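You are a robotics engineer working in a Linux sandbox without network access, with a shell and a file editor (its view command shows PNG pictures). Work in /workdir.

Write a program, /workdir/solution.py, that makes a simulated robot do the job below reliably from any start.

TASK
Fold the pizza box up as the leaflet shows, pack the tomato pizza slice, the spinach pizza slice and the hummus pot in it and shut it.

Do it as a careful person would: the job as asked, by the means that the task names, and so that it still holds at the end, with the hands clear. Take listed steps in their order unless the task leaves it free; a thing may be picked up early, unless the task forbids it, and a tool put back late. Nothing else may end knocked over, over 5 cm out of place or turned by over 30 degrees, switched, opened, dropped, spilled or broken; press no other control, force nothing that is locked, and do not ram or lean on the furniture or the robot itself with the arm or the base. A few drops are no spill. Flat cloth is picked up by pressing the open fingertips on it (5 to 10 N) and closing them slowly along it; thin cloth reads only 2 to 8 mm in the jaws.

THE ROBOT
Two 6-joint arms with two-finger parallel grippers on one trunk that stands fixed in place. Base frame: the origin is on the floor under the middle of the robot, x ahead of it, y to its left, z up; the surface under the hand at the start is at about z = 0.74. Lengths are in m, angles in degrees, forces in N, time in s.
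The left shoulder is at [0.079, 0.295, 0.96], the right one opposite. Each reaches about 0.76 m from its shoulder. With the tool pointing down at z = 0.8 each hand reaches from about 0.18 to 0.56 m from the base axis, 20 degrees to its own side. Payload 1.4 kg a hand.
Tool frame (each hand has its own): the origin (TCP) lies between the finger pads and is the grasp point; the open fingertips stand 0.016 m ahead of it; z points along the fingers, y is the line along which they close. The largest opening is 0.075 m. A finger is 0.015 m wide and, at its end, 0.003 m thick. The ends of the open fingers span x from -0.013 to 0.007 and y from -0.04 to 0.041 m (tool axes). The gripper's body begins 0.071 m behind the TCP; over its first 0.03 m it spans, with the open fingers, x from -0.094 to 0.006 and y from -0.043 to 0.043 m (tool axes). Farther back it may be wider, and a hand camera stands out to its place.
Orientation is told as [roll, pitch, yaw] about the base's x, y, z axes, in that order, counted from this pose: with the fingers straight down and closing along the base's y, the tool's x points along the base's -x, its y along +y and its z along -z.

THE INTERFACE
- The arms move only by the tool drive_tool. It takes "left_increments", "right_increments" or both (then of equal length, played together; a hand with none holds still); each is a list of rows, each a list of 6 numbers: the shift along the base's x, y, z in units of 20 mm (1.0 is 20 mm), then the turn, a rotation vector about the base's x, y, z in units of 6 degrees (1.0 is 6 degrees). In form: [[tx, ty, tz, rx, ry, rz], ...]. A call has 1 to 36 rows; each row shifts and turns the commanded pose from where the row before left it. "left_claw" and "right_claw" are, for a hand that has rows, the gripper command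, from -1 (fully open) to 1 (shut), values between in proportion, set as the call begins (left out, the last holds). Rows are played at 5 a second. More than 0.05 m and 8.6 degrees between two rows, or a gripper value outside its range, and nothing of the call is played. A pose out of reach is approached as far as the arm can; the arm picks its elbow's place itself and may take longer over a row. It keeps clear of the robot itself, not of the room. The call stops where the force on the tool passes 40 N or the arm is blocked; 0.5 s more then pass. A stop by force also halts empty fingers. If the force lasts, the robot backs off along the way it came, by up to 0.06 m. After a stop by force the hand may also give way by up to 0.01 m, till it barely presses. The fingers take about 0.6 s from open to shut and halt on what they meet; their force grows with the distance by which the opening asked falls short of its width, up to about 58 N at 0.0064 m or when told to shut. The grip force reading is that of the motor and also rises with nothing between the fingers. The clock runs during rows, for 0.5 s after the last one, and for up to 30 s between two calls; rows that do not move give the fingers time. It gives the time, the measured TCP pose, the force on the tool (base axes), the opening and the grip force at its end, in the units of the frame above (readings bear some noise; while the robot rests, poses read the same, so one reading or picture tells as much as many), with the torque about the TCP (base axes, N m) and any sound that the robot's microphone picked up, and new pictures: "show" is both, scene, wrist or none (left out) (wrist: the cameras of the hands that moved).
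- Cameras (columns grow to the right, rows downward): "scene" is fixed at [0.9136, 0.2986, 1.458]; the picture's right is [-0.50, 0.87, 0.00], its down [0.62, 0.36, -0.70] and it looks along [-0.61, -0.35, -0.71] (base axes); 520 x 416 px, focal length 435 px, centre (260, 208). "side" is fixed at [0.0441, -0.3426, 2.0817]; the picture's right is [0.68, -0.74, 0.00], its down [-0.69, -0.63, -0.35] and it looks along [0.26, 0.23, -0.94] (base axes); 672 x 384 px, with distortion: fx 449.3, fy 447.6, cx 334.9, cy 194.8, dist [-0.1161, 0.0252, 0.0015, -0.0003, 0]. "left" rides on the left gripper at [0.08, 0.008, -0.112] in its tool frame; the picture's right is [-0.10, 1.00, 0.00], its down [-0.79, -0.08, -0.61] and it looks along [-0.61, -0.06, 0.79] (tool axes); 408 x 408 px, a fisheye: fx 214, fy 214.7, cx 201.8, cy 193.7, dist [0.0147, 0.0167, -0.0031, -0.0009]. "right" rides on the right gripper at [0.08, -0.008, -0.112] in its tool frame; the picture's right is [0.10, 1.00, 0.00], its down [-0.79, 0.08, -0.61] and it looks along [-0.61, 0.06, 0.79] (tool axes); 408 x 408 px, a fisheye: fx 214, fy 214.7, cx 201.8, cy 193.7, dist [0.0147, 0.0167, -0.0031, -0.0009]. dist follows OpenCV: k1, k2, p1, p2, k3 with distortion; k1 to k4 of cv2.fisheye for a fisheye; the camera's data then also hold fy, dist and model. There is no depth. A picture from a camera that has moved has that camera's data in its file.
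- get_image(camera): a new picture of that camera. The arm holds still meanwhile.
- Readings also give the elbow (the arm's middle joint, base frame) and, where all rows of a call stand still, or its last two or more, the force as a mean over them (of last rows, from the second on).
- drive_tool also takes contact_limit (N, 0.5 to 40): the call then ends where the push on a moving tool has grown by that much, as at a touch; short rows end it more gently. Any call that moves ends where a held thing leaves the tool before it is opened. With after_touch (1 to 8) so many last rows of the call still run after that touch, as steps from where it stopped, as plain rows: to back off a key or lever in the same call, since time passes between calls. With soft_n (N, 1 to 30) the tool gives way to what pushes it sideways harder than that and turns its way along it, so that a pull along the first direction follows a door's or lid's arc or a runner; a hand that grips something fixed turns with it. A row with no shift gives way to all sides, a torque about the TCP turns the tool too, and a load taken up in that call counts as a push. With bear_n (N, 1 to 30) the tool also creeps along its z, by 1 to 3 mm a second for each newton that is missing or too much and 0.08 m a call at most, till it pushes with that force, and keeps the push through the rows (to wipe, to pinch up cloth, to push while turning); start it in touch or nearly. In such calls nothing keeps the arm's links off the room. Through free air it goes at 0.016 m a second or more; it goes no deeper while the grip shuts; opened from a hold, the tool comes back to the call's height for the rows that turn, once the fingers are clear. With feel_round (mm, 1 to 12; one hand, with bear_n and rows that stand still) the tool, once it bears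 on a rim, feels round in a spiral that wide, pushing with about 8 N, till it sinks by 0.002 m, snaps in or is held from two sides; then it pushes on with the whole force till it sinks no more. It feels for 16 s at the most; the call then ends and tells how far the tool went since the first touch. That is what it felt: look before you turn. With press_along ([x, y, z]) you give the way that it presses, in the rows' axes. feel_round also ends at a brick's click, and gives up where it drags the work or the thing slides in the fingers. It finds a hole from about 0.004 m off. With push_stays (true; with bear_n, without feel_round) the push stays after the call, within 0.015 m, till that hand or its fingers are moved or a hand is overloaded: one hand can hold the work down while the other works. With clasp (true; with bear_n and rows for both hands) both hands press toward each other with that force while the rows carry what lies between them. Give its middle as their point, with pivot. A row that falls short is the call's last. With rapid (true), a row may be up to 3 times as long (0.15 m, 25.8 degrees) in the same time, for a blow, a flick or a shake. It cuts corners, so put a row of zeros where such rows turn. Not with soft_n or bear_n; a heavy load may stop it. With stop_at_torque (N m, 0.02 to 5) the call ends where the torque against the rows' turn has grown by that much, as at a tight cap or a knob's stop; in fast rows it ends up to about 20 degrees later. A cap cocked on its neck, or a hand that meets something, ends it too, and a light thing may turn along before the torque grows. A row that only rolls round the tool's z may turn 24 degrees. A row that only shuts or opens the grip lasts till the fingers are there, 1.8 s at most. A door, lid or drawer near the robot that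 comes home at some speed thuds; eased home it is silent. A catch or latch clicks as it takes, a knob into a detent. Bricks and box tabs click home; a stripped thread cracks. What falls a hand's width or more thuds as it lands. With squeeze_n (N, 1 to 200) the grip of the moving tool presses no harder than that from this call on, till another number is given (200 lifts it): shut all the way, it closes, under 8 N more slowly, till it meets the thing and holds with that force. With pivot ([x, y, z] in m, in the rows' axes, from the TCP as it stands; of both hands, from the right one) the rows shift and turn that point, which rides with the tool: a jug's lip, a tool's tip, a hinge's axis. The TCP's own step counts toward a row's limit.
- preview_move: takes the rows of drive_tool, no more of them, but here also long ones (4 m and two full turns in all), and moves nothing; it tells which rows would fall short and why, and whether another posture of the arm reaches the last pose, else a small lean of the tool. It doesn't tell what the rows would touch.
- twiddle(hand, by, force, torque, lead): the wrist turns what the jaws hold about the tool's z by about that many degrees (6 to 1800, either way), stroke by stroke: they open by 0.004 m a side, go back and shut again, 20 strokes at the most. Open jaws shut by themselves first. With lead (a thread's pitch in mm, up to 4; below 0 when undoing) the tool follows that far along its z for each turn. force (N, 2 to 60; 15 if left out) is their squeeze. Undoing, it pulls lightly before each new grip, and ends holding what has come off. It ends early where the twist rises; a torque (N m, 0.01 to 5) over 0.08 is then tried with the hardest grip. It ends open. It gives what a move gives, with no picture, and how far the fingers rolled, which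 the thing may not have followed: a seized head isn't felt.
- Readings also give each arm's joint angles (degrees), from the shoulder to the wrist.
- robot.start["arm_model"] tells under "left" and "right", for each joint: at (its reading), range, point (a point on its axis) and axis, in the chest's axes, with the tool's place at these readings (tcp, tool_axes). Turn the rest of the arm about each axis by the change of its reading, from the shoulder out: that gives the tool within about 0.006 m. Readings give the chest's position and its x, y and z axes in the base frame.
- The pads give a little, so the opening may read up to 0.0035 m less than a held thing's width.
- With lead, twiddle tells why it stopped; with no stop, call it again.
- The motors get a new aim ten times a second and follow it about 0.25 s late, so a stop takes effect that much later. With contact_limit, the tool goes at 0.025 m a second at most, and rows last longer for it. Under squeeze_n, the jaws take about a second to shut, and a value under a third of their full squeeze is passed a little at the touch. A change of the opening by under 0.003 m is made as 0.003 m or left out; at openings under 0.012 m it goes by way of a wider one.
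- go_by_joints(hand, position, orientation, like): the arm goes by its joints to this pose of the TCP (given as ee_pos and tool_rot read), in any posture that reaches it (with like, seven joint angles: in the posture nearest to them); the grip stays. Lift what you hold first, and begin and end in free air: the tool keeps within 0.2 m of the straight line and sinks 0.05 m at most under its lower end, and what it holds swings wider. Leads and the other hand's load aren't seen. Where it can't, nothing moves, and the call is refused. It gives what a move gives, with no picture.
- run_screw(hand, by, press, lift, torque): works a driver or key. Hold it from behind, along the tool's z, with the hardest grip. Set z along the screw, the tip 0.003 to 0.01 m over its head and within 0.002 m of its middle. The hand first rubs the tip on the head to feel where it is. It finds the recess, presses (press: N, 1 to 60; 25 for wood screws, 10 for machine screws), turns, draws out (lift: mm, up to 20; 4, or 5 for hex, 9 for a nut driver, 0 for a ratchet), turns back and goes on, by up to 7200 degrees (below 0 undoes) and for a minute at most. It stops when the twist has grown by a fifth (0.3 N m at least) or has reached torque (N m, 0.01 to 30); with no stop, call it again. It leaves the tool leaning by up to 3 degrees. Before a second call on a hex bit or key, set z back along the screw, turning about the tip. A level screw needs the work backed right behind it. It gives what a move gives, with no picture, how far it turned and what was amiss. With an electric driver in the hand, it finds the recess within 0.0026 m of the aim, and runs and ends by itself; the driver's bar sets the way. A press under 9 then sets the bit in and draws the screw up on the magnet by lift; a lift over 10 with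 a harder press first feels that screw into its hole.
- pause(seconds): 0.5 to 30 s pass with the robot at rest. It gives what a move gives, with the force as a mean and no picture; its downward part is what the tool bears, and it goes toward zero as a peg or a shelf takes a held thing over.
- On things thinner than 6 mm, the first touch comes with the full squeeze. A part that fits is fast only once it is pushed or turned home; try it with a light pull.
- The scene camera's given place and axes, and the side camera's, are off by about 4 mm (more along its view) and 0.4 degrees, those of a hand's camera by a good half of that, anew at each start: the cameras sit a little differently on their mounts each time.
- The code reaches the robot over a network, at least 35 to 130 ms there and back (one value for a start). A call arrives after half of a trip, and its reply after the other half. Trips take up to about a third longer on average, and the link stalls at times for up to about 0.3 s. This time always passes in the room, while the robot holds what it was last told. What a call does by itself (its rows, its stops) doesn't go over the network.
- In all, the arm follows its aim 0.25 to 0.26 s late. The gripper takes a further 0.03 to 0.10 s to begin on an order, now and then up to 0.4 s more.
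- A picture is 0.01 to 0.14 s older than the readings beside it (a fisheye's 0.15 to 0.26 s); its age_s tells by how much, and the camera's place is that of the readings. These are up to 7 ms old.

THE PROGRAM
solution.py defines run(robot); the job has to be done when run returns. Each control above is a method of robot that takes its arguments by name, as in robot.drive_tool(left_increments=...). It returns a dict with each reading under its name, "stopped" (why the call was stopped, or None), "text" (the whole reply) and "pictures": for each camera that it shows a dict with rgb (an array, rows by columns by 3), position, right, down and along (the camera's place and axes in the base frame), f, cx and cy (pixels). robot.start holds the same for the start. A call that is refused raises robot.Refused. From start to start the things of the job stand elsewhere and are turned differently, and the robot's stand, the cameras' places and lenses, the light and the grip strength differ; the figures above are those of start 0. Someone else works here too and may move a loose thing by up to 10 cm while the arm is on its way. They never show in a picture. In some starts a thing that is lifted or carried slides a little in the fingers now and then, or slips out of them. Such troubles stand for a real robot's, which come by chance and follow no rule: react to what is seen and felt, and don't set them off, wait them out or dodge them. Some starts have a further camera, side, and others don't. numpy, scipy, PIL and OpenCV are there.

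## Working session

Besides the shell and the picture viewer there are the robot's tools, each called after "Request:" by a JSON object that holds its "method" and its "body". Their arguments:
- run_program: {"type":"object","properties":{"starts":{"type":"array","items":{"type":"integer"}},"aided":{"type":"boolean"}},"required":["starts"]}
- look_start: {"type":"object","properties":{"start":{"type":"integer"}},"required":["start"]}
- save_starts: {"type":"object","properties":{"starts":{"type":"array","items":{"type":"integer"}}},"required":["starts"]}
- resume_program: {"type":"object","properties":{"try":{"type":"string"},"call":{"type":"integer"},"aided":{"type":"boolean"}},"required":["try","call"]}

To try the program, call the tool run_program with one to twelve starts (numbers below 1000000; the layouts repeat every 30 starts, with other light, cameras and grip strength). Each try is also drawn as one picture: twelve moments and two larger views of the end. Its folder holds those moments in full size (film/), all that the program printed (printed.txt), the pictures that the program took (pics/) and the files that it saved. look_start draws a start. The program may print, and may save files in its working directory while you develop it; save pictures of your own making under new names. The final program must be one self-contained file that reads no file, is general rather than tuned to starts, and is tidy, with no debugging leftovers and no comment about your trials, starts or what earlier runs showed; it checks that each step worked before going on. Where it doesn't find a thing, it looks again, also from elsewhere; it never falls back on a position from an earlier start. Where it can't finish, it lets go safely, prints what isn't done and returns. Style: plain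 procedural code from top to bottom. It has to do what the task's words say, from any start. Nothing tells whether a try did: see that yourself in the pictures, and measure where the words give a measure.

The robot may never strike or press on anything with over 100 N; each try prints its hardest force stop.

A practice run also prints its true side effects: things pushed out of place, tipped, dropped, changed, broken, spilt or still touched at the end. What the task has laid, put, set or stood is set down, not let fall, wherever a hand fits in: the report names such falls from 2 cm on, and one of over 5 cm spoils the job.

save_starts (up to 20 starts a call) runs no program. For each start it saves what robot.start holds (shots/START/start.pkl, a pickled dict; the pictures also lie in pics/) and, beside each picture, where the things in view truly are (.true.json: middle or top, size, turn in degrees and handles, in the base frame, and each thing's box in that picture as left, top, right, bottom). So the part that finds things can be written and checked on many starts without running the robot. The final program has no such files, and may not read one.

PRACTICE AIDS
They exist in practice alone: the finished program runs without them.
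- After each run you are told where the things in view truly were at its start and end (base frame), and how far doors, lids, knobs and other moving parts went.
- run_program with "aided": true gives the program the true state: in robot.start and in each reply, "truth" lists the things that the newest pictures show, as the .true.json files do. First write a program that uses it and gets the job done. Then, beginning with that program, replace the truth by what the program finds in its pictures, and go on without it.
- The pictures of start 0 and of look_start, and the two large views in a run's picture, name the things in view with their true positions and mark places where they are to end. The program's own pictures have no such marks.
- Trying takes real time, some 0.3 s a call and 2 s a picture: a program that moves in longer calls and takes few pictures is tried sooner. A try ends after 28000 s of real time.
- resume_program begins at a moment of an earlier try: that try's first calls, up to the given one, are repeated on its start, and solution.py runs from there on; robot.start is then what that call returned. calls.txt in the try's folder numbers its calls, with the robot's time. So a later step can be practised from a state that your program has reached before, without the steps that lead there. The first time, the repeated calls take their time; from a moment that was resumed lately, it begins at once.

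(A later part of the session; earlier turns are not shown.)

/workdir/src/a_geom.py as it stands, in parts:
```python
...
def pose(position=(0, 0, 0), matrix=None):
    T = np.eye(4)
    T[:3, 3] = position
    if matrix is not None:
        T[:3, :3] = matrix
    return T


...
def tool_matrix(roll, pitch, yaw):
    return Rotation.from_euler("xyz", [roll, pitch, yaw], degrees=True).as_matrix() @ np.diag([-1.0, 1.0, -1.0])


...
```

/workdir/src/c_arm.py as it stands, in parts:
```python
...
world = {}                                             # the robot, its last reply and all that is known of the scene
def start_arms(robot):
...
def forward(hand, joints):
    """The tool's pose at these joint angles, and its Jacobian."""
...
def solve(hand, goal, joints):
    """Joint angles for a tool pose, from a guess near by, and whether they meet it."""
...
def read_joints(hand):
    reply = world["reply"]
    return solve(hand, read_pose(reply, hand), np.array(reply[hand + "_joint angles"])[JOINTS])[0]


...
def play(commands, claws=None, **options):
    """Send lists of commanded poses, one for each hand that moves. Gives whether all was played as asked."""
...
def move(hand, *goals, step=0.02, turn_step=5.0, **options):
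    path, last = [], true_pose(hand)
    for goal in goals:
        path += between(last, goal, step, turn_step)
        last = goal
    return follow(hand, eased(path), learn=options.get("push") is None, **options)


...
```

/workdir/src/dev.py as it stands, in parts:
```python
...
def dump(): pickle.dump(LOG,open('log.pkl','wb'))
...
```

```bash
cd /workdir; cat src/b_track.py src/c_arm.py src/dev.py solution.py
```

```text
from a_geom import *


# ---------------------------------------------------------------- fitting the box to pictures

def rim_samples(step=0.004):
    """Points along the cut edges of the blank: panel number, place, direction and outward normal."""
    rows = []
    for number, (_, _, _, outline) in enumerate(PANELS.values()):
        for a, b in zip(outline, np.roll(outline, -1, 0)):
            length = np.linalg.norm(b - a)
            along = (b - a) / length
            out = np.array([along[1], -along[0]])
            count = int(length / step)
            for i in range(count if length > 0.008 else 0):
                point = a + (b - a) * (i + 0.5) / count
                if not any(inside(panel[3], point + out * 0.0005) for panel in PANELS.values()):
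                    rows.append([number, *point, MID, *along, 0, *out, 0])
    rows = np.array(rows)
    return rows[:, 0].astype(int), rows[:, 1:4], rows[:, 4:7], rows[:, 7:10]


RIM_PANEL, RIM_POINT, RIM_ALONG, RIM_OUT = rim_samples()


def chain(name):
    return [] if name == "floor" else chain(PANELS[name][0]) + [name]


MOVED_BY = np.array([[hinge in chain(name) for hinge in HINGES] for name in PANELS])


def first_hit(poses, eye, points, skip):
    """For rays from the eye through the points: how far along they first meet a panel (1 is at the point)."""
    nearest = np.full(len(points), np.inf)
    for number, name in enumerate(PANELS):
        back = inverse(poses[name])
        start = apply(back, eye)
        ray = apply(back, points) - start
        face = CARD if start[2] > MID else 0.0
        t = (face - start[2]) / (ray[:, 2] + 1e-12)
        hit = (t > 0) & (skip != number) & inside(PANELS[name][3], start[:2] + t[:, None] * ray[:, :2])
        nearest = np.where(hit, np.minimum(nearest, t), nearest)
    return nearest


def rim_in_space(box, angles, eye):
    """The rim points as seen from the eye: places on the silhouette, directions, normals, and the panels' poses."""
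    poses = {name: box @ T for name, T in panel_poses(angles).items()}
    T = np.array(list(poses.values()))[RIM_PANEL]
    R = T[:, :3, :3]
    point = np.einsum("nij,nj->ni", R, RIM_POINT) + T[:, :3, 3]
    along, out = np.einsum("nij,nj->ni", R, RIM_ALONG), np.einsum("nij,nj->ni", R, RIM_OUT)
    sight = eye - point
    facing = np.sign((sight * R[:, :, 2]).sum(1))
    point = point - (np.sign((sight * out).sum(1)) * facing * MID)[:, None] * R[:, :, 2]
    return point, along, out, poses


def prepare(picture):
    """Brightness for finding edges, and a map of what is neither the robot's dark body nor outside the lens."""
    rgb = picture["rgb"].astype(np.float32)
    light = cv2.GaussianBlur(0.4 * rgb[..., 1] + 0.6 * rgb[..., 2], (0, 0), 0.6)
    soft = cv2.GaussianBlur(rgb, (0, 0), 1.0)
    dark = soft[..., 0] < 55
    return light, 1 - cv2.dilate(dark.astype(np.uint8), np.ones((5, 5), np.uint8)).astype(np.float32)


def find_rim(view, box, angles, reach):
    """Look for the card's edge across each visible rim point. Gives the points' numbers, pixels and directions."""
    picture, eye, back = view["picture"], view["pose"][:3, 3], inverse(view["pose"])
    point, along, out, poses = rim_in_space(box, angles, eye)
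    pixel = project(picture, apply(back, point))
    tangent = project(picture, apply(back, point + along * 1e-3)) - pixel
    outward = project(picture, apply(back, point + out * 1e-3)) - pixel
    normal = np.stack([tangent[:, 1], -tangent[:, 0]], 1) / (np.linalg.norm(tangent, axis=1)[:, None] + 1e-9)
    normal *= np.where((normal * outward).sum(1) < 0, -1, 1)[:, None]
    height, width = picture["rgb"].shape[:2]
    seen = (pixel > 3).all(1) & (pixel < [width - 4, height - 4]).all(1) & (apply(back, point)[:, 2] > 0.01)
    seen &= first_hit(poses, eye, point, RIM_PANEL) > 1 - 0.002 / np.linalg.norm(point - eye, axis=1)
    aside = np.cross(along, point - eye)
    aside *= (np.sign((aside * out).sum(1)) / (np.linalg.norm(aside, axis=1) + 1e-12))[:, None]
    clear = np.isinf(first_hit(poses, eye, point + aside * 0.002, RIM_PANEL))
    clear &= np.isinf(first_hit(poses, eye, point + aside * 0.005, RIM_PANEL))
    index = np.where(seen & clear)[0]
    if len(index) == 0:
        return index, pixel[index], normal[index], 0
    steps = np.arange(-reach - 3, reach + 3.01, 0.5)
    line = pixel[index, None] + steps[None, :, None] * normal[index, None]
    light, free = sample(view["light"], line), sample(view["free"], line) > 0.9
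    slope = ((light[:, 4:] - light[:, :-4]) / (np.median(light, 1)[:, None] + 20))[:, 2:-2]
    slope *= free[:, :-8] & free[:, 8:] & free[:, 4:-4]
    steps = steps[4:-4]
    j = np.clip(np.argmax(slope * np.exp(-0.3 * (steps / reach) ** 2), 1), 1, len(steps) - 2)
    i = np.arange(len(j))
    a, b, c = slope[i, j - 1], slope[i, j], slope[i, j + 1]
    shift = steps[j] + 0.5 * np.clip(0.5 * (a - c) / (a - 2 * b + c - 1e-9), -1, 1)
    good = (b > 0.1) & (a > 0) & (c > 0)
    found = pixel[index] + shift[:, None] * normal[index]
    return index[good], found[good], normal[index][good], int(free[:, free.shape[1] // 2].sum())


def fit_box(views, box, angles, box_spread, angle_spread, reaches=(16, 10, 6, 4, 3, 3)):
    """Adjust the box's pose, its fold angles and the cameras' poses till the card's edges match the pictures."""
    size = 6 + len(HINGES)
    prior = np.zeros((size + 6 * len(views),) * 2)
    spreads = np.r_[box_spread, [angle_spread.get(name, 0.3) for name in HINGES]]
    prior[:size, :size] = np.diag(spreads ** -2.0)
    for k, view in enumerate(views):
        prior[size + 6 * k:size + 6 * k + 6, size + 6 * k:size + 6 * k + 6] = np.linalg.inv(view["covariance"])
    angles, moved = dict(angles), np.zeros(len(prior))
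    for reach in reaches:
        matches = [find_rim(view, box, angles, reach) for view in views]
        scale = max(0.6, reach / 5)
        for _ in range(3):
            rows, errors = [], []
            for k, (view, (index, found, normal, _)) in enumerate(zip(views, matches)):
                back = inverse(view["pose"])
                point, _, _, poses = rim_in_space(box, angles, view["pose"][:3, 3])
                point = point[index]
                pixel = project(view["picture"], apply(back, point))
                slope = np.stack([((project(view["picture"], apply(back, point + d)) - pixel) * normal).sum(1) / 1e-4
                                  for d in np.eye(3) * 1e-4], 1)
                row = np.zeros((len(index), len(prior)))
                row[:, :3], row[:, 3:6] = slope, np.radians(np.cross(point - box[:3, 3], slope))
                for j, name in enumerate(HINGES):
                    parent, crease, axis, _ = PANELS[name]
                    lever = np.cross(poses[parent][:3, :3] @ axis, point - apply(poses[parent], crease))
                    row[:, 6 + j] = np.radians((lever * slope).sum(1)) * MOVED_BY[RIM_PANEL[index], j]
                row[:, size + 6 * k:size + 6 * k + 3] = -slope
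                row[:, size + 6 * k + 3:size + 6 * k + 6] = -np.radians(np.cross(point - view["centre"], slope))
                rows.append(row)
                errors.append(((pixel - found) * normal).sum(1))
            J, error = np.vstack(rows), np.concatenate(errors)
            weight = 0.25 / (scale ** 2 + error ** 2)
            information = J.T @ (J * weight[:, None]) + prior
            step = -np.linalg.solve(information, J.T @ (weight * error) + prior @ moved)
            moved += step
            box = pose(step[:3]) @ about(box[:3, 3], step[3:6]) @ box
            for j, name in enumerate(HINGES):
                angles[name] = angles.get(name, 0.0) + step[6 + j]
            for k, view in enumerate(views):
                d = step[size + 6 * k:size + 6 * k + 6]
                view["pose"] = pose(d[:3]) @ about(view["centre"], d[3:]) @ view["pose"]
    for view, match, error in zip(views, matches, errors):
        view["matched"], view["expected"] = match[0][np.abs(error) < 1.0], match[3]
    return box, angles, np.sqrt(np.diag(np.linalg.inv(information)))
from a_geom import *


# ---------------------------------------------------------------- the arms

HANDS = ("left", "right")
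JOINTS = [0, 1, 3, 4, 5, 6]
STIFFNESS = np.array([80.0, 80, 80, 10, 10, 10])      # N m per radian
TIP = 0.016                                            # the fingertips stand this far ahead of the TCP
WIDEST = 0.075

world = {}                                             # the robot, its last reply and all that is known of the scene


def start_arms(robot):
    reply = robot.start
    world.update(robot=robot, reply=reply)
    for hand in HANDS:
        model = reply["arm_model"][hand]
        chest = pose(reply["chest position"], np.array(reply["chest axes"]).T)
        u, _, vt = np.linalg.svd(chest[:3, :3] @ np.array(model["tool_axes"]).T)
        world[hand] = {
            "points": apply(chest, np.array(model["point"])[JOINTS]),
            "axes": np.array([unit(chest[:3, :3] @ model["axis"][k]) for k in JOINTS]),
            "at": np.array(model["at"])[JOINTS], "range": np.array(model["range"])[JOINTS],
            "tool": pose(apply(chest, model["tcp"]), u @ vt),
            "command": read_pose(reply, hand),
            "offset": np.zeros(6),                     # true joint angles less those read
            "usual offset": np.zeros(6),
            "lag": np.array([[0.3, 0.95, 0.6, 0.6, 0.65, 0.5], [-0.45, -1.35, -0.85, -0.45, -0.75, -0.65]]),
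            "push": np.zeros(3),
        }


def forward(hand, joints):
    """The tool's pose at these joint angles, and its Jacobian."""
    arm = world[hand]
    T, points, axes = np.eye(4), [], []
    for point, axis, angle in zip(arm["points"], arm["axes"], joints - arm["at"]):
        points.append(apply(T, point))
        axes.append(T[:3, :3] @ axis)
        R = cv2.Rodrigues(axis * np.radians(angle))[0]
        T = T @ pose(point - R @ point, R)
    T = T @ arm["tool"]
    return T, np.hstack([np.cross(axes, T[:3, 3] - points), axes]).T


def pose_error(goal, T):
    return np.r_[goal[:3, 3] - T[:3, 3], cv2.Rodrigues(goal[:3, :3] @ T[:3, :3].T)[0].ravel()]


def solve(hand, goal, joints):
    """Joint angles for a tool pose, from a guess near by, and whether they meet it."""
    for _ in range(25):
        T, J = forward(hand, joints)
        error = pose_error(goal, T)
        if np.abs(error).max() < 2e-5:
            return joints, True
        step = np.degrees(np.linalg.solve(J.T @ J + 1e-6 * np.eye(6), J.T @ error))
        joints = joints + step / max(1.0, np.abs(step).max() / 25)
    return joints, False


def read_joints(hand):
    reply = world["reply"]
    return solve(hand, read_pose(reply, hand), np.array(reply[hand + "_joint angles"])[JOINTS])[0]


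def true_pose(hand):
    return forward(hand, read_joints(hand) + world[hand]["offset"])[0]


def tip_pose(point, matrix, finger=0, opening=0.0):
    """The tool's pose that has the fingertips (or one of them: -1 or 1 along the tool's y) at a point."""
    return pose(np.asarray(point, float) - matrix @ [0, finger * opening / 2, TIP], matrix)


def between(a, b, step, turn_step=4.0):
    """Poses from after a up to b, evenly spaced."""
    shift, spin = b[:3, 3] - a[:3, 3], turn_vector(b[:3, :3] @ a[:3, :3].T)
    count = int(max(1, np.ceil(np.linalg.norm(shift) / step), np.ceil(np.linalg.norm(spin) / turn_step)))
    return [pose(a[:3, 3] + shift * k / count, turn(spin * k / count) @ a[:3, :3]) for k in range(1, count + 1)]


def command_rows(hand, path, pushes):
    """Commands that make the soft, rubbing joints follow a path of true poses and push with the given forces."""
    arm = world[hand]
    joints = [read_joints(hand) + arm["offset"]]
    for goal in path:
        joints.append(solve(hand, goal, joints[-1])[0])
    joints = np.array(joints)
    loads = [np.degrees(forward(hand, q)[1][:3].T @ push / STIFFNESS) for q, push in zip(joints, [arm["push"]] + pushes)]
    steps = np.diff(joints, axis=0)
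    middle, half = arm["lag"].mean(0), (arm["lag"][0] - arm["lag"][1]) / 2
    commands, lead = [], np.zeros(6)
    for k, step in enumerate(steps):
        ahead = steps[k:k + 3].sum(0) if k + 1 < len(steps) else steps[max(0, k - 2):].sum(0)
        lead = np.where(np.abs(ahead) > 0.06, np.sign(ahead), lead * 0.7)
        if k == 0:
            commands.append(joints[0] + middle + half * lead * 0.8 + loads[0])
        commands.append(joints[k + 1] + middle + half * lead + loads[k + 1])
    return [forward(hand, q - arm["offset"])[0] for q in commands], joints


def play(commands, claws=None, **options):
    """Send lists of commanded poses, one for each hand that moves. Gives whether all was played as asked."""
    rows = {}
    for hand, poses in commands.items():
        rows[hand], last = [], world[hand]["command"]
        for goal in poses:
            for T in between(last, goal, 0.045, 8.0):
                error = pose_error(T, last)
                rows[hand].append(np.r_[error[:3] / 0.02, np.degrees(error[3:]) / 6].round(5).tolist())
                last = T
        world[hand]["command"] = last
    count = max(len(r) for r in rows.values())
    for first in range(0, count, 36):
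        call = dict(options)
        if first + 36 < count:
            call.pop("show", None)
        for hand, r in rows.items():
            call[hand + "_increments"] = (r + [[0.0] * 6] * (count - len(r)))[first:first + 36]
            if claws and hand in claws:
                call[hand + "_claw"] = float(1 - 2 * claws[hand] / WIDEST)
        reply = world["reply"] = world["robot"].drive_tool(**call)
        if reply["stopped"] or "out of reach" in reply["text"]:
            print("stopped:", reply["stopped"], [l for l in reply["text"].split("\n") if "reach" in l])
            for hand in rows:
                world[hand]["command"] = read_pose(reply, hand)
            return False
    return True


def follow(hand, path, push=None, opening=None, rest=1, learn=False, **options):
    """Take the tool along true poses, one a row, while the push on the work goes over to the given force."""
    arm = world[hand]
    pushes = np.zeros(3) if push is None else np.asarray(push, float)
    if pushes.ndim == 1:
        pushes = [arm["push"] + (pushes - arm["push"]) * min(1, (k + 1) / min(len(path), 4)) for k in range(len(path))]
    commands, joints = command_rows(hand, path, list(pushes))
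    arm["push"] = pushes[-1]
    done = play({hand: commands + commands[-1:] * rest}, None if opening is None else {hand: opening}, **options)
    if done and learn and len(joints) > 3:
        reached = read_joints(hand)
        lag = solve(hand, arm["command"], reached)[0] - reached
        last = joints[-1] - joints[-4]
        for j in np.where((np.abs(last) > 0.4) & (np.abs(last) < 5))[0]:
            way = int(last[j] < 0)
            arm["lag"][way, j] += 0.3 * np.clip(lag[j] - arm["lag"][way, j], -0.5, 0.5)
    return done


def eased(path):
    """The same path, with its last stretch taken more and more slowly."""
    if len(path) < 2:
        return path
    last = between(path[-2], path[-1], 1.0, 360)[-1]
    shift, spin = last[:3, 3] - path[-2][:3, 3], turn_vector(last[:3, :3] @ path[-2][:3, :3].T)
    return path[:-1] + [pose(last[:3, 3] - shift * f, turn(-spin * f) @ last[:3, :3]) for f in (0.45, 0.15, 0.0)]


def move(hand, *goals, step=0.02, turn_step=5.0, **options):
    path, last = [], true_pose(hand)
    for goal in goals:
        path += between(last, goal, step, turn_step)
        last = goal
    return follow(hand, eased(path), learn=options.get("push") is None, **options)


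def settle(hand, goal, within=0.0012, tries=3, **options):
    """Nudge the tool till it is at its goal."""
    for _ in range(tries):
        error = pose_error(goal, true_pose(hand))
        if np.linalg.norm(error[:3]) < within and np.linalg.norm(error[3:]) < 0.015:
            break
        follow(hand, between(true_pose(hand), goal, 0.002, 0.5), rest=0, **options)
from a_geom import *
from b_track import *
from c_arm import *
import pickle, copy, os
np.set_printoptions(suppress=True,linewidth=200,precision=2)
TRUE={'pizza box right side':'near side','pizza box left side':'far side','pizza box right front ear':'near front ear','pizza box left front ear':'far front ear','pizza box right back ear':'near back ear','pizza box left back ear':'far back ear','pizza box front wall':'front','pizza box wall top':'top','pizza box inner wall':'inner','pizza box back wall':'back','pizza box lid':'lid','pizza box lid flap':'flap','pizza box right lid wing':'near wing','pizza box left lid wing':'far wing'}
def take_truth(reply):
    for t in reply.get('truth',[]):
        if t['name'] in TRUE: world['true angles'][TRUE[t['name']]]=t['now']
        if t['name']=='pizza box': world['true box']=t
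def short(a): return {k:round(float(v),1) for k,v in a.items() if abs(v)>0.25}
LOG=[]
def dev_start(robot,state=None):
    if state:
        w=pickle.load(open(state,'rb')); world.update(w); world.update(robot=robot,reply=robot.start); return
    start_arms(robot); world['true angles']={}; take_truth(robot.start); b=world['true box']
    world['box']=pose([*b['centre'][:2],0.74],turn([0,0,b['yaw']-180])); world['angles']={}
    for h in HANDS: look(h,first=True)
def save(name):
    pickle.dump({k:v for k,v in world.items() if k not in('robot',)},open(name+'.pkl','wb')); print('saved',name,'at call',world['robot']._n)
def make_view(hand,picture,spread):
    arm=world[hand]; q=read_joints(hand); T,J=forward(hand,q+arm['offset'])
    mount=inverse(read_pose(world['reply'],hand))@camera_pose(picture)
    A=J*np.r_[[np.pi/180]*3,[1]*3][:,None]
    light,free=prepare(picture)
    return dict(picture=picture,pose=T@mount,mount=mount,centre=T[:3,3],light=light,free=free,covariance=A@np.diag((spread*np.array([.3,.5,.5,.8,.8,.8]))**2)@A.T+np.diag([1e-3]*3+[.1]*3)**2)
def look(hand,first=False,tag=''):
    if not first: world['reply']=dict(world['reply'],**world['robot'].get_image(camera=hand))
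    reply=world['reply']; take_truth(reply)
    v=make_view(hand,reply['pictures'][hand],3 if first else 1)
    b=world['true box']; B=pose([*b['centre'][:2],0.74],turn([0,0,b['yaw']-180]))
    ang=dict(world['true angles'])
    before=true_pose(hand)
    LOG.append(dict(hand=hand,reply=reply,view={k:copy.copy(x) for k,x in v.items() if k not in('light','free')},box=B,angles=dict(ang),tag=tag))
    B2,a2,sd=fit_box([v],B,ang,[.0005,.0005,.0002,.1,.1,.3],{},reaches=(25,16,10,6,4,3,3) if first else (10,6,4,3,3))
    T=v['pose']@inverse(v['mount']); q=read_joints(hand)
    if len(v['matched'])>40: world[hand]['offset']=solve(hand,T,q)[0]-q
    world['box']=B2; world['angles']=ang
    LOG[-1].update(pose=v['pose'],box2=B2)
    Tb=inverse(B2)@true_pose(hand); o=reply[hand+'_opening']
    print('look',tag,hand,len(v['matched']),'/',v['expected'],'corr',(pose_error(true_pose(hand),before)[:3]*1000).round(1),'tips',(apply(Tb,[[0,-o/2,TIP],[0,o/2,TIP]])*1000).round(1).tolist(),short(ang),b['centre'],b['yaw'],b['tilt'],'F',reply[hand+'_force'],'g',reply[hand+'_grasp_force'])
def dump(): pickle.dump(LOG,open('log.pkl','wb'))
def mm(*a): return np.array(a,float)/1000
def inbox(point,rpy,finger=0,opening=0): return world['box']@tip_pose(np.array(point)/1000,tool_matrix(*rpy),finger,opening)
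def RM(yaw,*turns):
    R=tool_matrix(0,0,yaw)
    for t in turns: R=turn(t)@R
    return R
def at(point,R,finger=0,opening=0): return world['box']@tip_pose(np.array(point)/1000,R,finger,opening/1000)
def peek(hand,tag=''):
    world['reply']=dict(world['reply'],**world['robot'].get_image(camera=hand)); r=world['reply']; take_truth(r); b=world['true box']
    print('peek',tag,short(world['true angles']),b['centre'],b['yaw'],b['tilt'],'o',r[hand+'_opening'],'g',r[hand+'_grasp_force'],'F',r[hand+'_force'])
import sys; sys.path.insert(0,'/workdir/src')
from dev import *
def run(robot):
    dev_start(robot,'/workdir/runs/008_start0/s1.pkl')
    h='right'
    for sq,pr,top in ((10,16,24),(10,16,42)):
        R=RM(90,[0,3,0])
        G=lambda z: at([146,0,z],R,-1,75)
        move(h,G(12),step=0.01,opening=0.075,squeeze_n=200); look(h); settle(h,G(12))
        move(h,G(1),step=0.003,push=[0,0,0])
        follow(h,[G(1)]*4,push=[0,0,-pr],rest=2)
        play({h:[world[h]['command']]*8},{h:0.0},squeeze_n=sq); look(h,tag='closed')
        T0=true_pose(h); o=world['reply'][h+'_opening']; piv=apply(T0,[0,o/2,TIP]); ax=-world['box'][:3,1]
        L=.049; d=o-L
        def P(a):
            f=np.radians(max(a-3,0)); w=d*np.cos(f)+np.sqrt(L*L-(d*np.sin(f))**2)
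            return about(piv,ax*a)@T0@pose([0,(o-w)/2,0])
        for a0 in range(0,top,6):
            follow(h,[P(a) for a in (a0+1.5,a0+3,a0+4.5,a0+6)],push=[0,0,-pr]); peek(h,tag=f'roll {a0+6}')
            if world['reply'][h+'_opening']<0.03: break
        save(f's{top}')
        robot.get_image(camera='scene')
        follow(h,[true_pose(h)]*3,push=[0,0,0],opening=0.075,squeeze_n=200); peek(h,'open')
        move(h,pose([0,0,0.04])@true_pose(h),G(70)); look(h)
    dump()
```

View /workdir/start0/pics/000_scene.png

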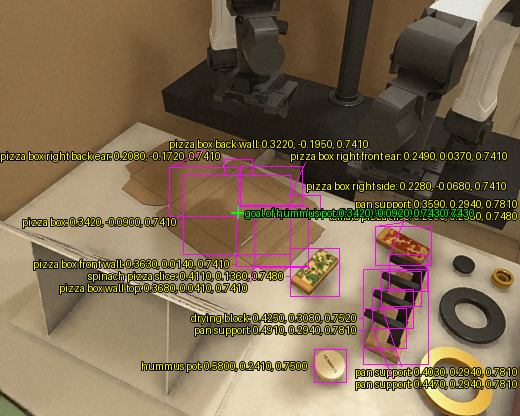

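```bash
cd /workdir; python3 tmp/mont.py 2 1.5 shots/0/pics/*right.png shots/0/pics/*left.png shots/0/pics/*side.png; ls shots/0 shots/0/pics; cat shots/0/pics/*scene.true.json | python3 -c "
import json,sys
d=json.load(sys.stdin)
for t in (d if isinstance(d,list) else d['things']): print(t)
"; cat tmp/mont.py; cat runs/010_start0/printed.txt
```

```text
shots/0:
pics
start.pkl

shots/0/pics:
000_left.json
000_left.png
000_left.true.json
000_right.json
000_right.png
000_right.true.json
000_scene.json
000_scene.png
000_scene.true.json
000_side.json
000_side.png
000_side.true.json
{'name': 'pizza box', 'centre': [0.342, -0.09, 0.741], 'size': [0.183, 0.163, 0.003], 'yaw': 169.0, 'tilt': 0, 'foot_top_z': [0.74, 0.743], 'box': [183, 175, 290, 254]}
{'name': 'tomato pizza slice', 'centre': [0.26, 0.268, 0.748], 'size': [0.048, 0.104, 0.016], 'yaw': 170.0, 'tilt': 0, 'foot_top_z': [0.74, 0.756], 'box': [375, 226, 431, 265]}
{'name': 'pizza box inside', 'top': [0.342, -0.092, 0.743], 'size': [0.156, 0.126], 'yaw': 169.0}
{'name': 'spinach pizza slice', 'centre': [0.411, 0.136, 0.748], 'size': [0.048, 0.104, 0.016], 'yaw': -100.0, 'tilt': 0, 'foot_top_z': [0.74, 0.756], 'box': [290, 248, 339, 296]}
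{'name': 'hummus pot', 'centre': [0.58, 0.241, 0.75], 'size': [0.052, 0.052, 0.021], 'yaw': 59.0, 'tilt': 0, 'foot_top_z': [0.74, 0.761], 'box': [314, 349, 346, 382]}
{'name': 'pan support', 'centre': [0.359, 0.294, 0.781], 'size': [0.068, 0.012, 0.074], 'yaw': 90.0, 'tilt': 2, 'foot_top_z': [0.743, 0.82], 'box': [389, 254, 427, 291]}
{'name': 'pan support', 'centre': [0.403, 0.294, 0.781], 'size': [0.068, 0.012, 0.074], 'yaw': 90.0, 'tilt': 2, 'foot_top_z': [0.743, 0.82], 'box': [381, 271, 421, 306]}
{'name': 'pan support', 'centre': [0.447, 0.294, 0.781], 'size': [0.068, 0.012, 0.074], 'yaw': 90.0, 'tilt': 2, 'foot_top_z': [0.743, 0.82], 'box': [372, 289, 413, 328]}
{'name': 'pizza box right side', 'centre': [0.228, -0.068, 0.741], 'moves': 'turns', 'axis': [0.19, 0.98, 0.0], 'pivot': [0.253, -0.073, 0.741], 'now': 0.0, 'shut_open': [90.0, 0.0], 'box': [240, 166, 302, 205]}
{'name': 'drying block', 'centre': [0.425, 0.308, 0.752], 'size': [0.06, 0.176, 0.024], 'yaw': -90.0, 'tilt': 0, 'foot_top_z': [0.74, 0.764], 'box': [363, 269, 428, 364]}
{'name': 'pizza box right front ear', 'centre': [0.249, 0.037, 0.741], 'handles': [[0.258, 0.059, 0.741]], 'moves': 'turns', 'axis': [0.98, -0.19, 0.0], 'pivot': [0.243, 0.009, 0.741], 'now': -0.0, 'shut_open': [90.0, 0.0], 'box': [290, 195, 320, 217]}
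{'name': 'pan support', 'centre': [0.491, 0.294, 0.781], 'size': [0.068, 0.012, 0.074], 'yaw': 90.0, 'tilt': 2, 'foot_top_z': [0.743, 0.82], 'box': [363, 308, 406, 348]}
{'name': 'pizza box right back ear', 'centre': [0.208, -0.172, 0.741], 'handles': [[0.208, -0.193, 0.741]], 'moves': 'turns', 'axis': [-0.98, 0.19, 0.0], 'pivot': [0.213, -0.145, 0.741], 'now': 0.0, 'shut_open': [90.0, 0.0], 'box': [224, 159, 252, 175]}
{'name': 'pizza box front wall', 'centre': [0.363, 0.014, 0.741], 'moves': 'turns', 'axis': [0.98, -0.19, 0.0], 'pivot': [0.358, -0.01, 0.741], 'now': -0.0, 'shut_open': [90.0, 0.0], 'box': [236, 206, 308, 266]}
{'name': 'pizza box back wall', 'centre': [0.322, -0.195, 0.741], 'moves': 'turns', 'axis': [-0.98, 0.19, 0.0], 'pivot': [0.327, -0.171, 0.741], 'now': -0.0, 'shut_open': [90.0, 0.0], 'box': [169, 167, 238, 216]}
{'name': 'pizza box wall top', 'centre': [0.368, 0.041, 0.741], 'moves': 'turns', 'axis': [0.98, -0.19, 0.0], 'pivot': [0.367, 0.038, 0.741], 'now': -0.0, 'shut_open': [90.0, 0.0], 'box': [254, 217, 308, 267]}
import sys,cv2,numpy as np
# usage: mont.py cols scale file[:x0,y0,x1,y1] ...
cols=int(sys.argv[1]); sc=float(sys.argv[2]); ims=[]
for f in sys.argv[3:]:
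    f,_,c=f.partition(':'); im=cv2.imread(f)
    if c: x0,y0,x1,y1=map(int,c.split(',')); im=im[y0:y1,x0:x1]
    im=cv2.resize(im,None,fx=sc,fy=sc,interpolation=cv2.INTER_CUBIC); cv2.putText(im,f.split('/')[-1][:-4],(3,14),0,0.5,(0,0,255),1); ims.append(im)
H=max(i.shape[0] for i in ims);W=max(i.shape[1] for i in ims)
ims=[cv2.copyMakeBorder(i,0,H-i.shape[0],0,W-i.shape[1],0) for i in ims]
while len(ims)%cols: ims.append(ims[0]*0)
cv2.imwrite('/workdir/tmp/a.png',np.vstack([np.hstack(ims[r:r+cols]) for r in range(0,len(ims),cols)]))
look  right 101 / 120 corr [-0.2 -0.6 -0.4] tips [[147.7, -1.8, 1.0], [73.0, -2.0, 4.3]] {} [0.342, -0.09, 0.741] 169.0 0 F [7.0, 4.7, 2.4] g 0.0
look closed right 92 / 104 corr [ 0.8 -1.3  1.8] tips [[139.8, -1.8, -0.4], [74.9, -2.0, 2.8]] {} [0.346, -0.091, 0.741] 169.0 0 F [-2.5, -1.5, 21.9] g 11.2
peek roll 6 {'far side': 6.5} [0.346, -0.091, 0.741] 169.0 0 o 0.0646 g 10.0 F [4.5, 1.7, 23.1]
peek roll 12 {'far side': 14.5} [0.346, -0.091, 0.741] 169.0 0 o 0.064 g 6.7 F [3.1, 1.5, 23.4]
peek roll 18 {'far side': 3.0} [0.346, -0.091, 0.741] 169.0 0 o 0.0493 g 0.0 F [-0.4, 0.6, 22.8]
peek roll 24 {'far side': 3.0} [0.351, -0.091, 0.741] 169.0 0 o 0.0163 g 0.0 F [-2.0, 3.0, 23.8]
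saved s24 at call 18
peek open {'far side': 3.0} [0.352, -0.091, 0.741] 169.0 0 o 0.0742 g 0.1 F [1.3, 0.1, 12.1]
look  right 142 / 165 corr [-0.1  2.8 -2.4] tips [[138.7, -5.8, 46.4], [64.3, -6.3, 50.4]] {'far side': 3.0} [0.352, -0.091, 0.741] 169.0 0 F [-7.2, -3.0, 0.6] g 0.0
look  right 80 / 111 corr [-1.2 -1.9  0.6] tips [[144.3, -8.4, 0.2], [69.9, -8.1, 4.8]] {'far side': 3.0} [0.352, -0.091, 0.741] 169.0 0 F [-11.1, -4.0, 4.6] g 0.1
look closed right 79 / 104 corr [ 1.  -2.3  1.8] tips [[139.5, -6.5, -0.4], [75.0, -6.7, 2.8]] {'far side': 3.2} [0.356, -0.092, 0.741] 168.0 0 F [-5.3, -2.5, 22.3] g 6.5
stopped: stopped in row 4 (right hand): the force on the tool passed its limit at 40 N (the readings are from after the stop); the commanded pose is now the measured one []
peek roll 6 {'far side': 5.1} [0.355, -0.092, 0.741] 168.0 0 o 0.0607 g 1.0 F [-1.9, -1.0, 1.3]
peek roll 12 {'far side': 4.8} [0.355, -0.092, 0.741] 168.0 0 o 0.0628 g 0.0 F [5.0, 0.1, 14.0]
peek roll 18 {'far side': 4.8} [0.355, -0.092, 0.741] 168.0 0 o 0.0628 g 0.0 F [5.7, 0.4, 14.3]
peek roll 24 {'far side': 4.8} [0.355, -0.092, 0.741] 168.0 0 o 0.0627 g 0.1 F [5.2, 0.6, 14.4]
peek roll 30 {'far side': 4.8} [0.355, -0.092, 0.741] 168.0 0 o 0.0625 g 0.0 F [4.9, 0.7, 14.6]
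peek roll 36 {'far side': 4.8} [0.355, -0.092, 0.741] 168.0 0 o 0.0624 g 0.0 F [4.0, 0.2, 14.5]
peek roll 42 {'far side': 4.8} [0.355, -0.092, 0.741] 168.0 0 o 0.0622 g 0.1 F [3.6, -0.4, 15.7]
saved s42 at call 46
peek open {'far side': 4.8} [0.355, -0.092, 0.741] 168.0 0 o 0.0747 g 0.0 F [-1.2, -1.6, 2.8]
look  right 159 / 185 corr [-0.8  2.4 -2.4] tips [[143.1, 3.7, 68.6], [68.3, 3.8, 72.8]] {'far side': 4.8} [0.355, -0.092, 0.741] 168.0 0 F [-10.7, -5.8, 0.0] g 0.1
```

View /workdir/tmp/a.png

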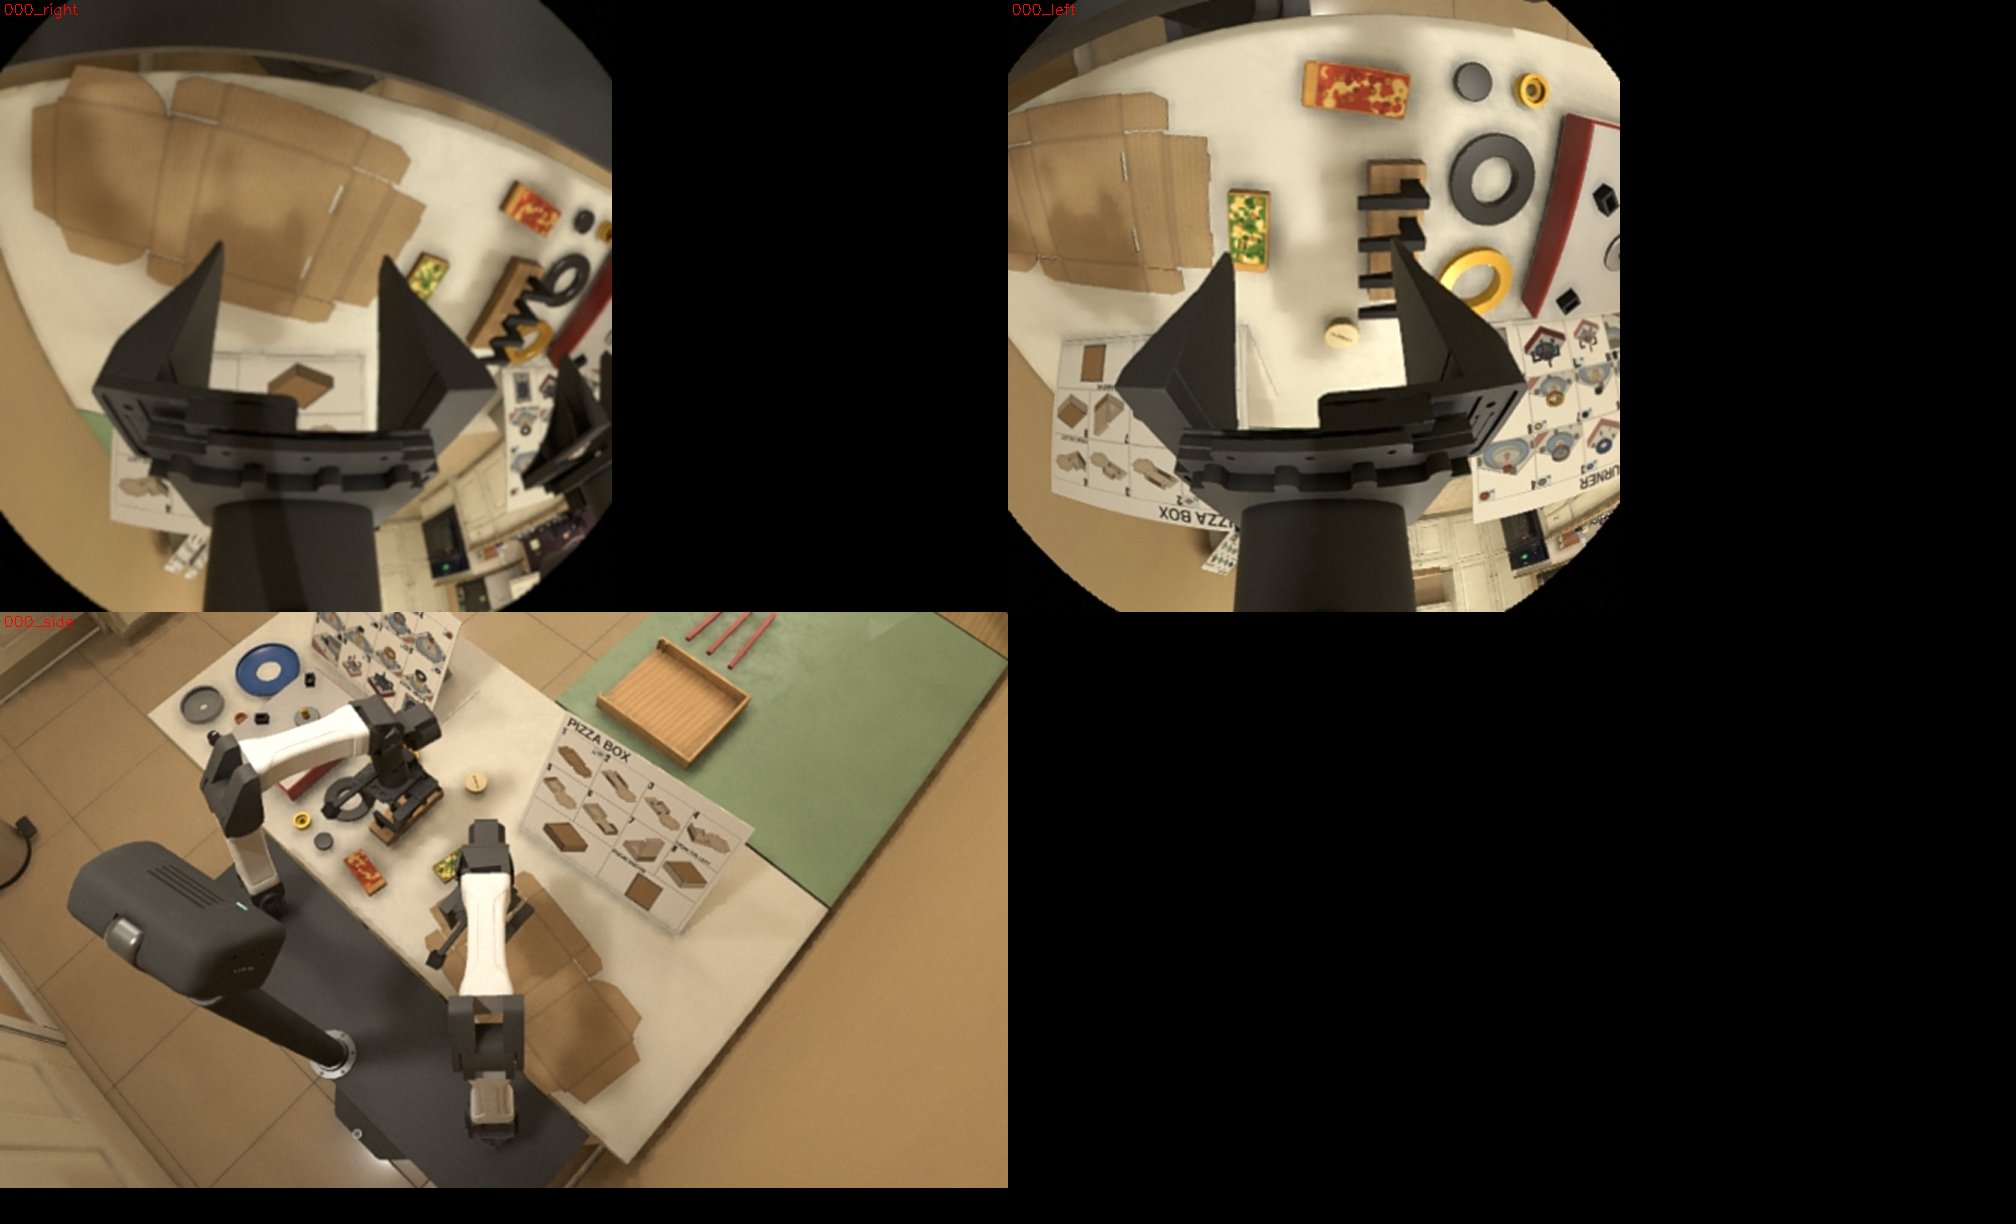

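```bash
cd /workdir; cat > solution.py <<'E'
import sys; sys.path.insert(0,'/workdir/src')
from dev import *
def run(robot):
    start_arms(robot); rng=np.random.default_rng(1); log=[]
    h='right'
    for P,R in (([0.40,-0.12,0.84],tool_matrix(0,0,80)),([0.33,-0.3,0.84],tool_matrix(20,0,0))):
        move(h,pose(P,R)); q0=solve(h,world[h]['command'],read_joints(h))[0]; q=q0.copy()
        for k in range(110):
            d=rng.choice([0,.2,.4,.7,1.0,1.5,2.2],6)*np.where(rng.random(6)<0.5-(q-q0)/8,1,-1)
            n=int(rng.choice([1,2,4])); rest=int(rng.choice([0,1,3]))
            before=read_joints(h)
            cs=[forward(h,q+d*(i+1)/n)[0] for i in range(n)]
            ok=play({h:cs+cs[-1:]*rest})
            log.append(dict(q0=q,q1=q+d,a0=before,a1=read_joints(h),n=n,rest=rest,ok=ok,F=world['reply'][h+'_force'],text=world['reply']['text'],t=world['reply']['t']))
            q=q+d
    pickle.dump(log,open('log.pkl','wb'))
E
```

```text
(no output)
```

Request:
{"method": "run_program", "body": {"starts": [0]}}

```text
start 0: the program ran to its end; ended at 299 s after 222 calls; force stops 0; side effects: none; picture: runs/011_start0/film.png
truly, at the start (base frame, m): pizza box middle [0.342, -0.09, 0.741], turned 169.0 degrees; tomato pizza slice middle [0.26, 0.268, 0.748], turned 170.0 degrees; pizza box inside top [0.342, -0.092, 0.743], turned 169.0 degrees; spinach pizza slice middle [0.411, 0.136, 0.748], turned -100.0 degrees; hummus pot middle [0.58, 0.241, 0.75], turned 59.0 degrees; pan support middle [0.359, 0.294, 0.781], turned 90.0 degrees; pan support middle [0.403, 0.294, 0.781], turned 90.0 degrees; pan support middle [0.447, 0.294, 0.781], turned 90.0 degrees; pizza box right side middle [0.228, -0.068, 0.741], turned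 to 0.0 degrees (shut 90.0, open 0.0); drying block middle [0.425, 0.308, 0.752], turned -90.0 degrees; pizza box right front ear middle [0.249, 0.037, 0.741], turned to -0.0 degrees (shut 90.0, open 0.0); pan support middle [0.491, 0.294, 0.781], turned 90.0 degrees; pizza box right back ear middle [0.208, -0.172, 0.741], turned to 0.0 degrees (shut 90.0, open 0.0); pizza box front wall middle [0.363, 0.014, 0.741], turned to -0.0 degrees (shut 90.0, open 0.0); pizza box back wall middle [0.322, -0.195, 0.741], turned to -0.0 degrees (shut 90.0, open 0.0); pizza box wall top middle [0.368, 0.041, 0.741], turned to -0.0 degrees (shut 90.0, open 0.0)
truly, at the end (base frame, m): pizza box middle [0.342, -0.09, 0.741], turned 169.0 degrees; tomato pizza slice middle [0.26, 0.268, 0.748], turned 170.0 degrees; pizza box inside top [0.342, -0.092, 0.743], turned 169.0 degrees; spinach pizza slice middle [0.411, 0.136, 0.748], turned -100.0 degrees; hummus pot middle [0.58, 0.241, 0.75], turned 59.0 degrees; pizza box left lid wing middle [0.406, -0.317, 0.741], turned to 0.0 degrees (shut 90.0, open 0.0); pizza box lid middle [0.303, -0.294, 0.741], turned to 0.0 degrees (shut 90.0, open 0.0); pizza box lid flap middle [0.284, -0.389, 0.741], turned to 0.0 degrees (shut 90.0, open 0.0); pizza box back wall middle [0.322, -0.195, 0.741], turned to -0.0 degrees (shut 90.0, open 0.0); pizza box left back ear middle [0.436, -0.216, 0.741], turned to 0.0 degrees (shut 90.0, open 0.0); pizza box right lid wing middle [0.198, -0.277, 0.741], turned to 0.0 degrees (shut 90.0, open 0.0); pan support middle [0.359, 0.294, 0.781], turned 90.0 degrees; pan support middle [0.403, 0.294, 0.781], turned 90.0 degrees; pizza box right back ear middle [0.208, -0.172, 0.741], turned to 0.0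 degrees (shut 90.0, open 0.0); pan support middle [0.447, 0.294, 0.781], turned 90.0 degrees; pizza box left side middle [0.456, -0.113, 0.741], turned to 0.0 degrees (shut 90.0, open 0.0)
truly, parts that move: pizza box right side turns from 90 (shut) to 0 (open) degrees: 0 at the start, 0 to 0 on the way, 0 at the end; pizza box right front ear turns from 90 (shut) to 0 (open) degrees: -0 at the start, -0 to -0 on the way, -0 at the end; pizza box right back ear turns from 90 (shut) to 0 (open) degrees: 0 at the start, 0 to 0 on the way, 0 at the end; pizza box front wall turns from 90 (shut) to 0 (open) degrees: -0 at the start, -0 to -0 on the way, -0 at the end; pizza box back wall turns from 90 (shut) to 0 (open) degrees: -0 at the start, -0 to -0 on the way, -0 at the end; pizza box wall top turns from 90 (shut) to 0 (open) degrees: -0 at the start, -0 to -0 on the way, -0 at the end; pizza box left side turns from 90 (shut) to 0 (open) degrees: 0 at the start, 0 to 0 on the way, 0 at the end; pizza box left back ear turns from 90 (shut) to 0 (open) degrees: 0 at the start, 0 to 0 on the way, 0 at the end
```

```bash
cd /workdir; cat > tmp/lag2.py <<'E'
import pickle,numpy as np,cv2
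np.set_printoptions(suppress=True,linewidth=200,precision=2)
L=pickle.load(open('runs/011_start0/log.pkl','rb'))
print(L[3]['text'])
W=380;H=300
im=np.full((2*H,3*W*1,3),255,np.uint8)
for j in range(6):
    ox,oy=(j%3)*W,(j//3)*H
    P=lambda x,y:(int(ox+W/2+x*50),int(oy+H/2-y*70))
    for g in (-3,-2,-1,0,1,2,3): cv2.line(im,P(g,-2),P(g,2),(225,)*3)
    for g in (-2,-1,0,1,2): cv2.line(im,P(-3.6,g),P(3.6,g),(225,)*3)
    for i,l in enumerate(L):
        x=l['q1'][j]-l['a0'][j]; y=l['q1'][j]-l['a1'][j]
        c=[(0,0,255),(0,160,0),None,(255,0,0)][l['rest']]
        cv2.circle(im,P(x,y),2,c,-1 if i<110 else 1)
cv2.imwrite('tmp/a.png',im)
E
python3 tmp/lag2.py
```

```text
t: 8.8
left_ee_pos: [0.3251, 0.2225, 0.9732]
left_tool_rot: [-0.7, 0.1, -0.3]
left_force: [-0.3, -0.1, -0.4]
left_wrist_torque: [-0.02, -0.01, -0.02]
left_opening: 0.075
left_grasp_force: 0.1
left_joint angles: [13.7, 10.1, 0.0, 95.2, 74.6, 89.3, 13.4]
left_elbow: [0.124, 0.284, 1.2201]
right_ee_pos: [0.4095, -0.144, 0.8237]
right_tool_rot: [-0.4, 2.0, 77.2]
right_force: [0.7, 1.2, -3.4]
right_wrist_torque: [-0.01, 0.0, -0.03]
right_opening: 0.075
right_grasp_force: 0.1
right_joint angles: [29.7, 38.7, 0.0, 89.2, 53.1, 91.7, -47.6]
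right_elbow: [0.221, -0.2082, 1.1659]
right joints allow a turn about the tool's z of: [170.0, -70.0]
chest position: [-0.0001, -0.0001, 0.96]
chest axes: [[1.0, 0.0, 0.0], [0.0, 1.0, 0.0], [0.0, 0.0, 1.0]]
```

View /workdir/tmp/a.png

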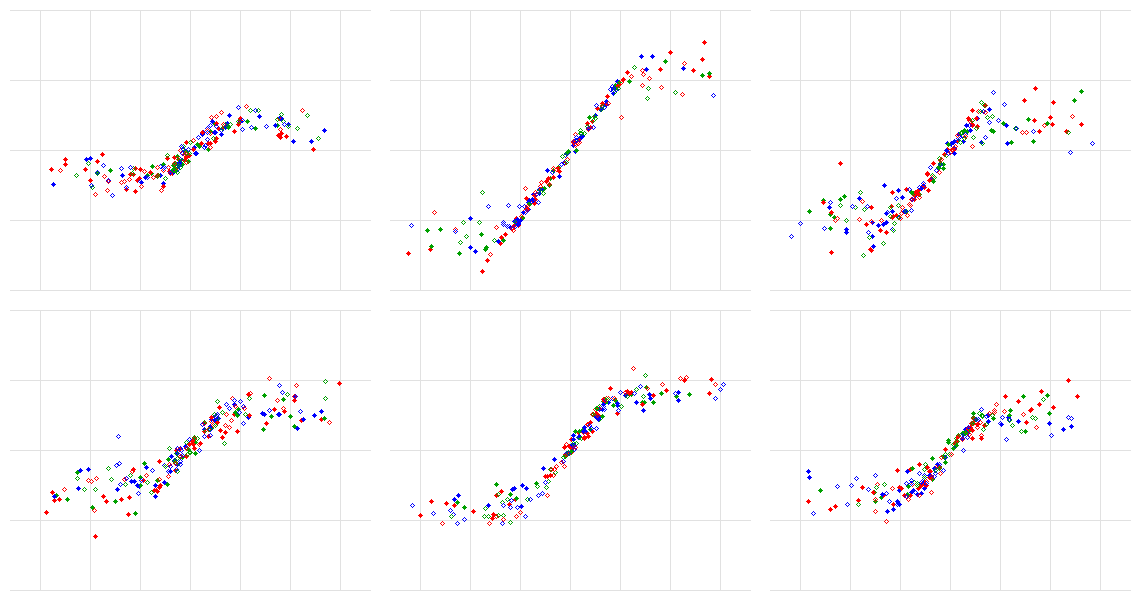

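```bash
cd /workdir; cat > tmp/lag3.py <<'E'
import pickle,numpy as np,cv2
np.set_printoptions(suppress=True,linewidth=200,precision=2)
L=pickle.load(open('runs/011_start0/log.pkl','rb'))
W=380;H=300
im=np.full((4*H//2+0,3*W*1,3),255,np.uint8)
q1=np.array([l['q1'] for l in L]);q0=np.array([l['q0'] for l in L]);a0=np.array([l['a0'] for l in L]);a1=np.array([l['a1'] for l in L]);n=np.array([l['n'] for l in L]);rest=np.array([l['rest'] for l in L])
mv=a1-a0; lag=q1-a1; x=q1-a0
for j in range(6):
    ox,oy=(j%3)*W,(j//3)*H
    P=lambda x,y:(int(ox+W/2+x*40),int(oy+H/2-y*80))
    for g in (-3,-2,-1,0,1,2,3): cv2.line(im,P(g,-2),P(g,2),(225,)*3)
    for g in (-2,-1,0,1,2): cv2.line(im,P(-4,g),P(4,g),(225,)*3)
    for i in range(110):
        if abs(mv[i,j])>0.25: cv2.circle(im,P(a1[i,j]-a1[:110,j].mean(),lag[i,j]),2,{1:(0,0,255),2:(0,160,0),4:(255,0,0)}[n[i]],-1)
    for s in (1,-1):
        m=s*mv[:,j]>0.25
        A=np.c_[np.ones(len(L)),np.arange(len(L))>=110,np.abs(mv[:,j]),np.abs(mv[:,j])/n,rest]
        c,*_=np.linalg.lstsq(A[m],lag[m,j],rcond=None); r=lag[m,j]-A[m]@c
        A2=np.c_[A,np.delete(mv/n[:,None],j,1)]
        c2,*_=np.linalg.lstsq(A2[m],lag[m,j],rcond=None); r2=lag[m,j]-A2[m]@c2
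        print(j,s,m.sum(),c,'sd %.2f -> %.2f -> %.2f'%(lag[m,j].std(),r.std(),r2.std()))
    m=(np.abs(q1-q0)[:,j]==0)
    print('   still: move sd',mv[m,j].std().round(3),'corr with lag',np.polyfit(x[m,j],mv[m,j],1))
cv2.imwrite('tmp/a.png',im)
E
python3 tmp/lag3.py
```

```text
0 1 64 [ 0.28  0.09 -0.05  0.05  0.02] sd 0.15 -> 0.13 -> 0.12
0 -1 64 [-0.34 -0.07 -0.05  0.12  0.01] sd 0.13 -> 0.12 -> 0.11
   still: move sd 0.081 corr with lag [0.16 0.02]
1 1 24 [ 1.36 -0.35 -0.09 -0.03 -0.03] sd 0.24 -> 0.16 -> 0.12
1 -1 27 [-1.32  0.34 -0.06  0.1  -0.01] sd 0.25 -> 0.19 -> 0.16
   still: move sd 0.119 corr with lag [0.08 0.01]
2 1 41 [ 0.5  -0.1  -0.03 -0.03 -0.04] sd 0.21 -> 0.19 -> 0.17
2 -1 51 [-0.9  -0.07  0.01  0.09 -0.01] sd 0.23 -> 0.22 -> 0.20
   still: move sd 0.162 corr with lag [0.19 0.01]
3 1 61 [ 0.44  0.14 -0.01  0.11  0.  ] sd 0.20 -> 0.18 -> 0.18
3 -1 61 [-0.5   0.15 -0.04 -0.1   0.05] sd 0.25 -> 0.22 -> 0.20
   still: move sd 0.243 corr with lag [ 0.43 -0.05]
4 1 46 [ 0.74  0.09  0.08 -0.01 -0.03] sd 0.12 -> 0.10 -> 0.08
4 -1 47 [-0.69 -0.22 -0.04 -0.06  0.05] sd 0.17 -> 0.12 -> 0.11
   still: move sd 0.118 corr with lag [ 0.14 -0.03]
5 1 54 [ 0.52 -0.09 -0.09  0.21 -0.05] sd 0.19 -> 0.15 -> 0.14
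5 -1 51 [-0.56 -0.   -0.1   0.15  0.  ] sd 0.19 -> 0.18 -> 0.17
   still: move sd 0.142 corr with lag [0.22 0.02]
```

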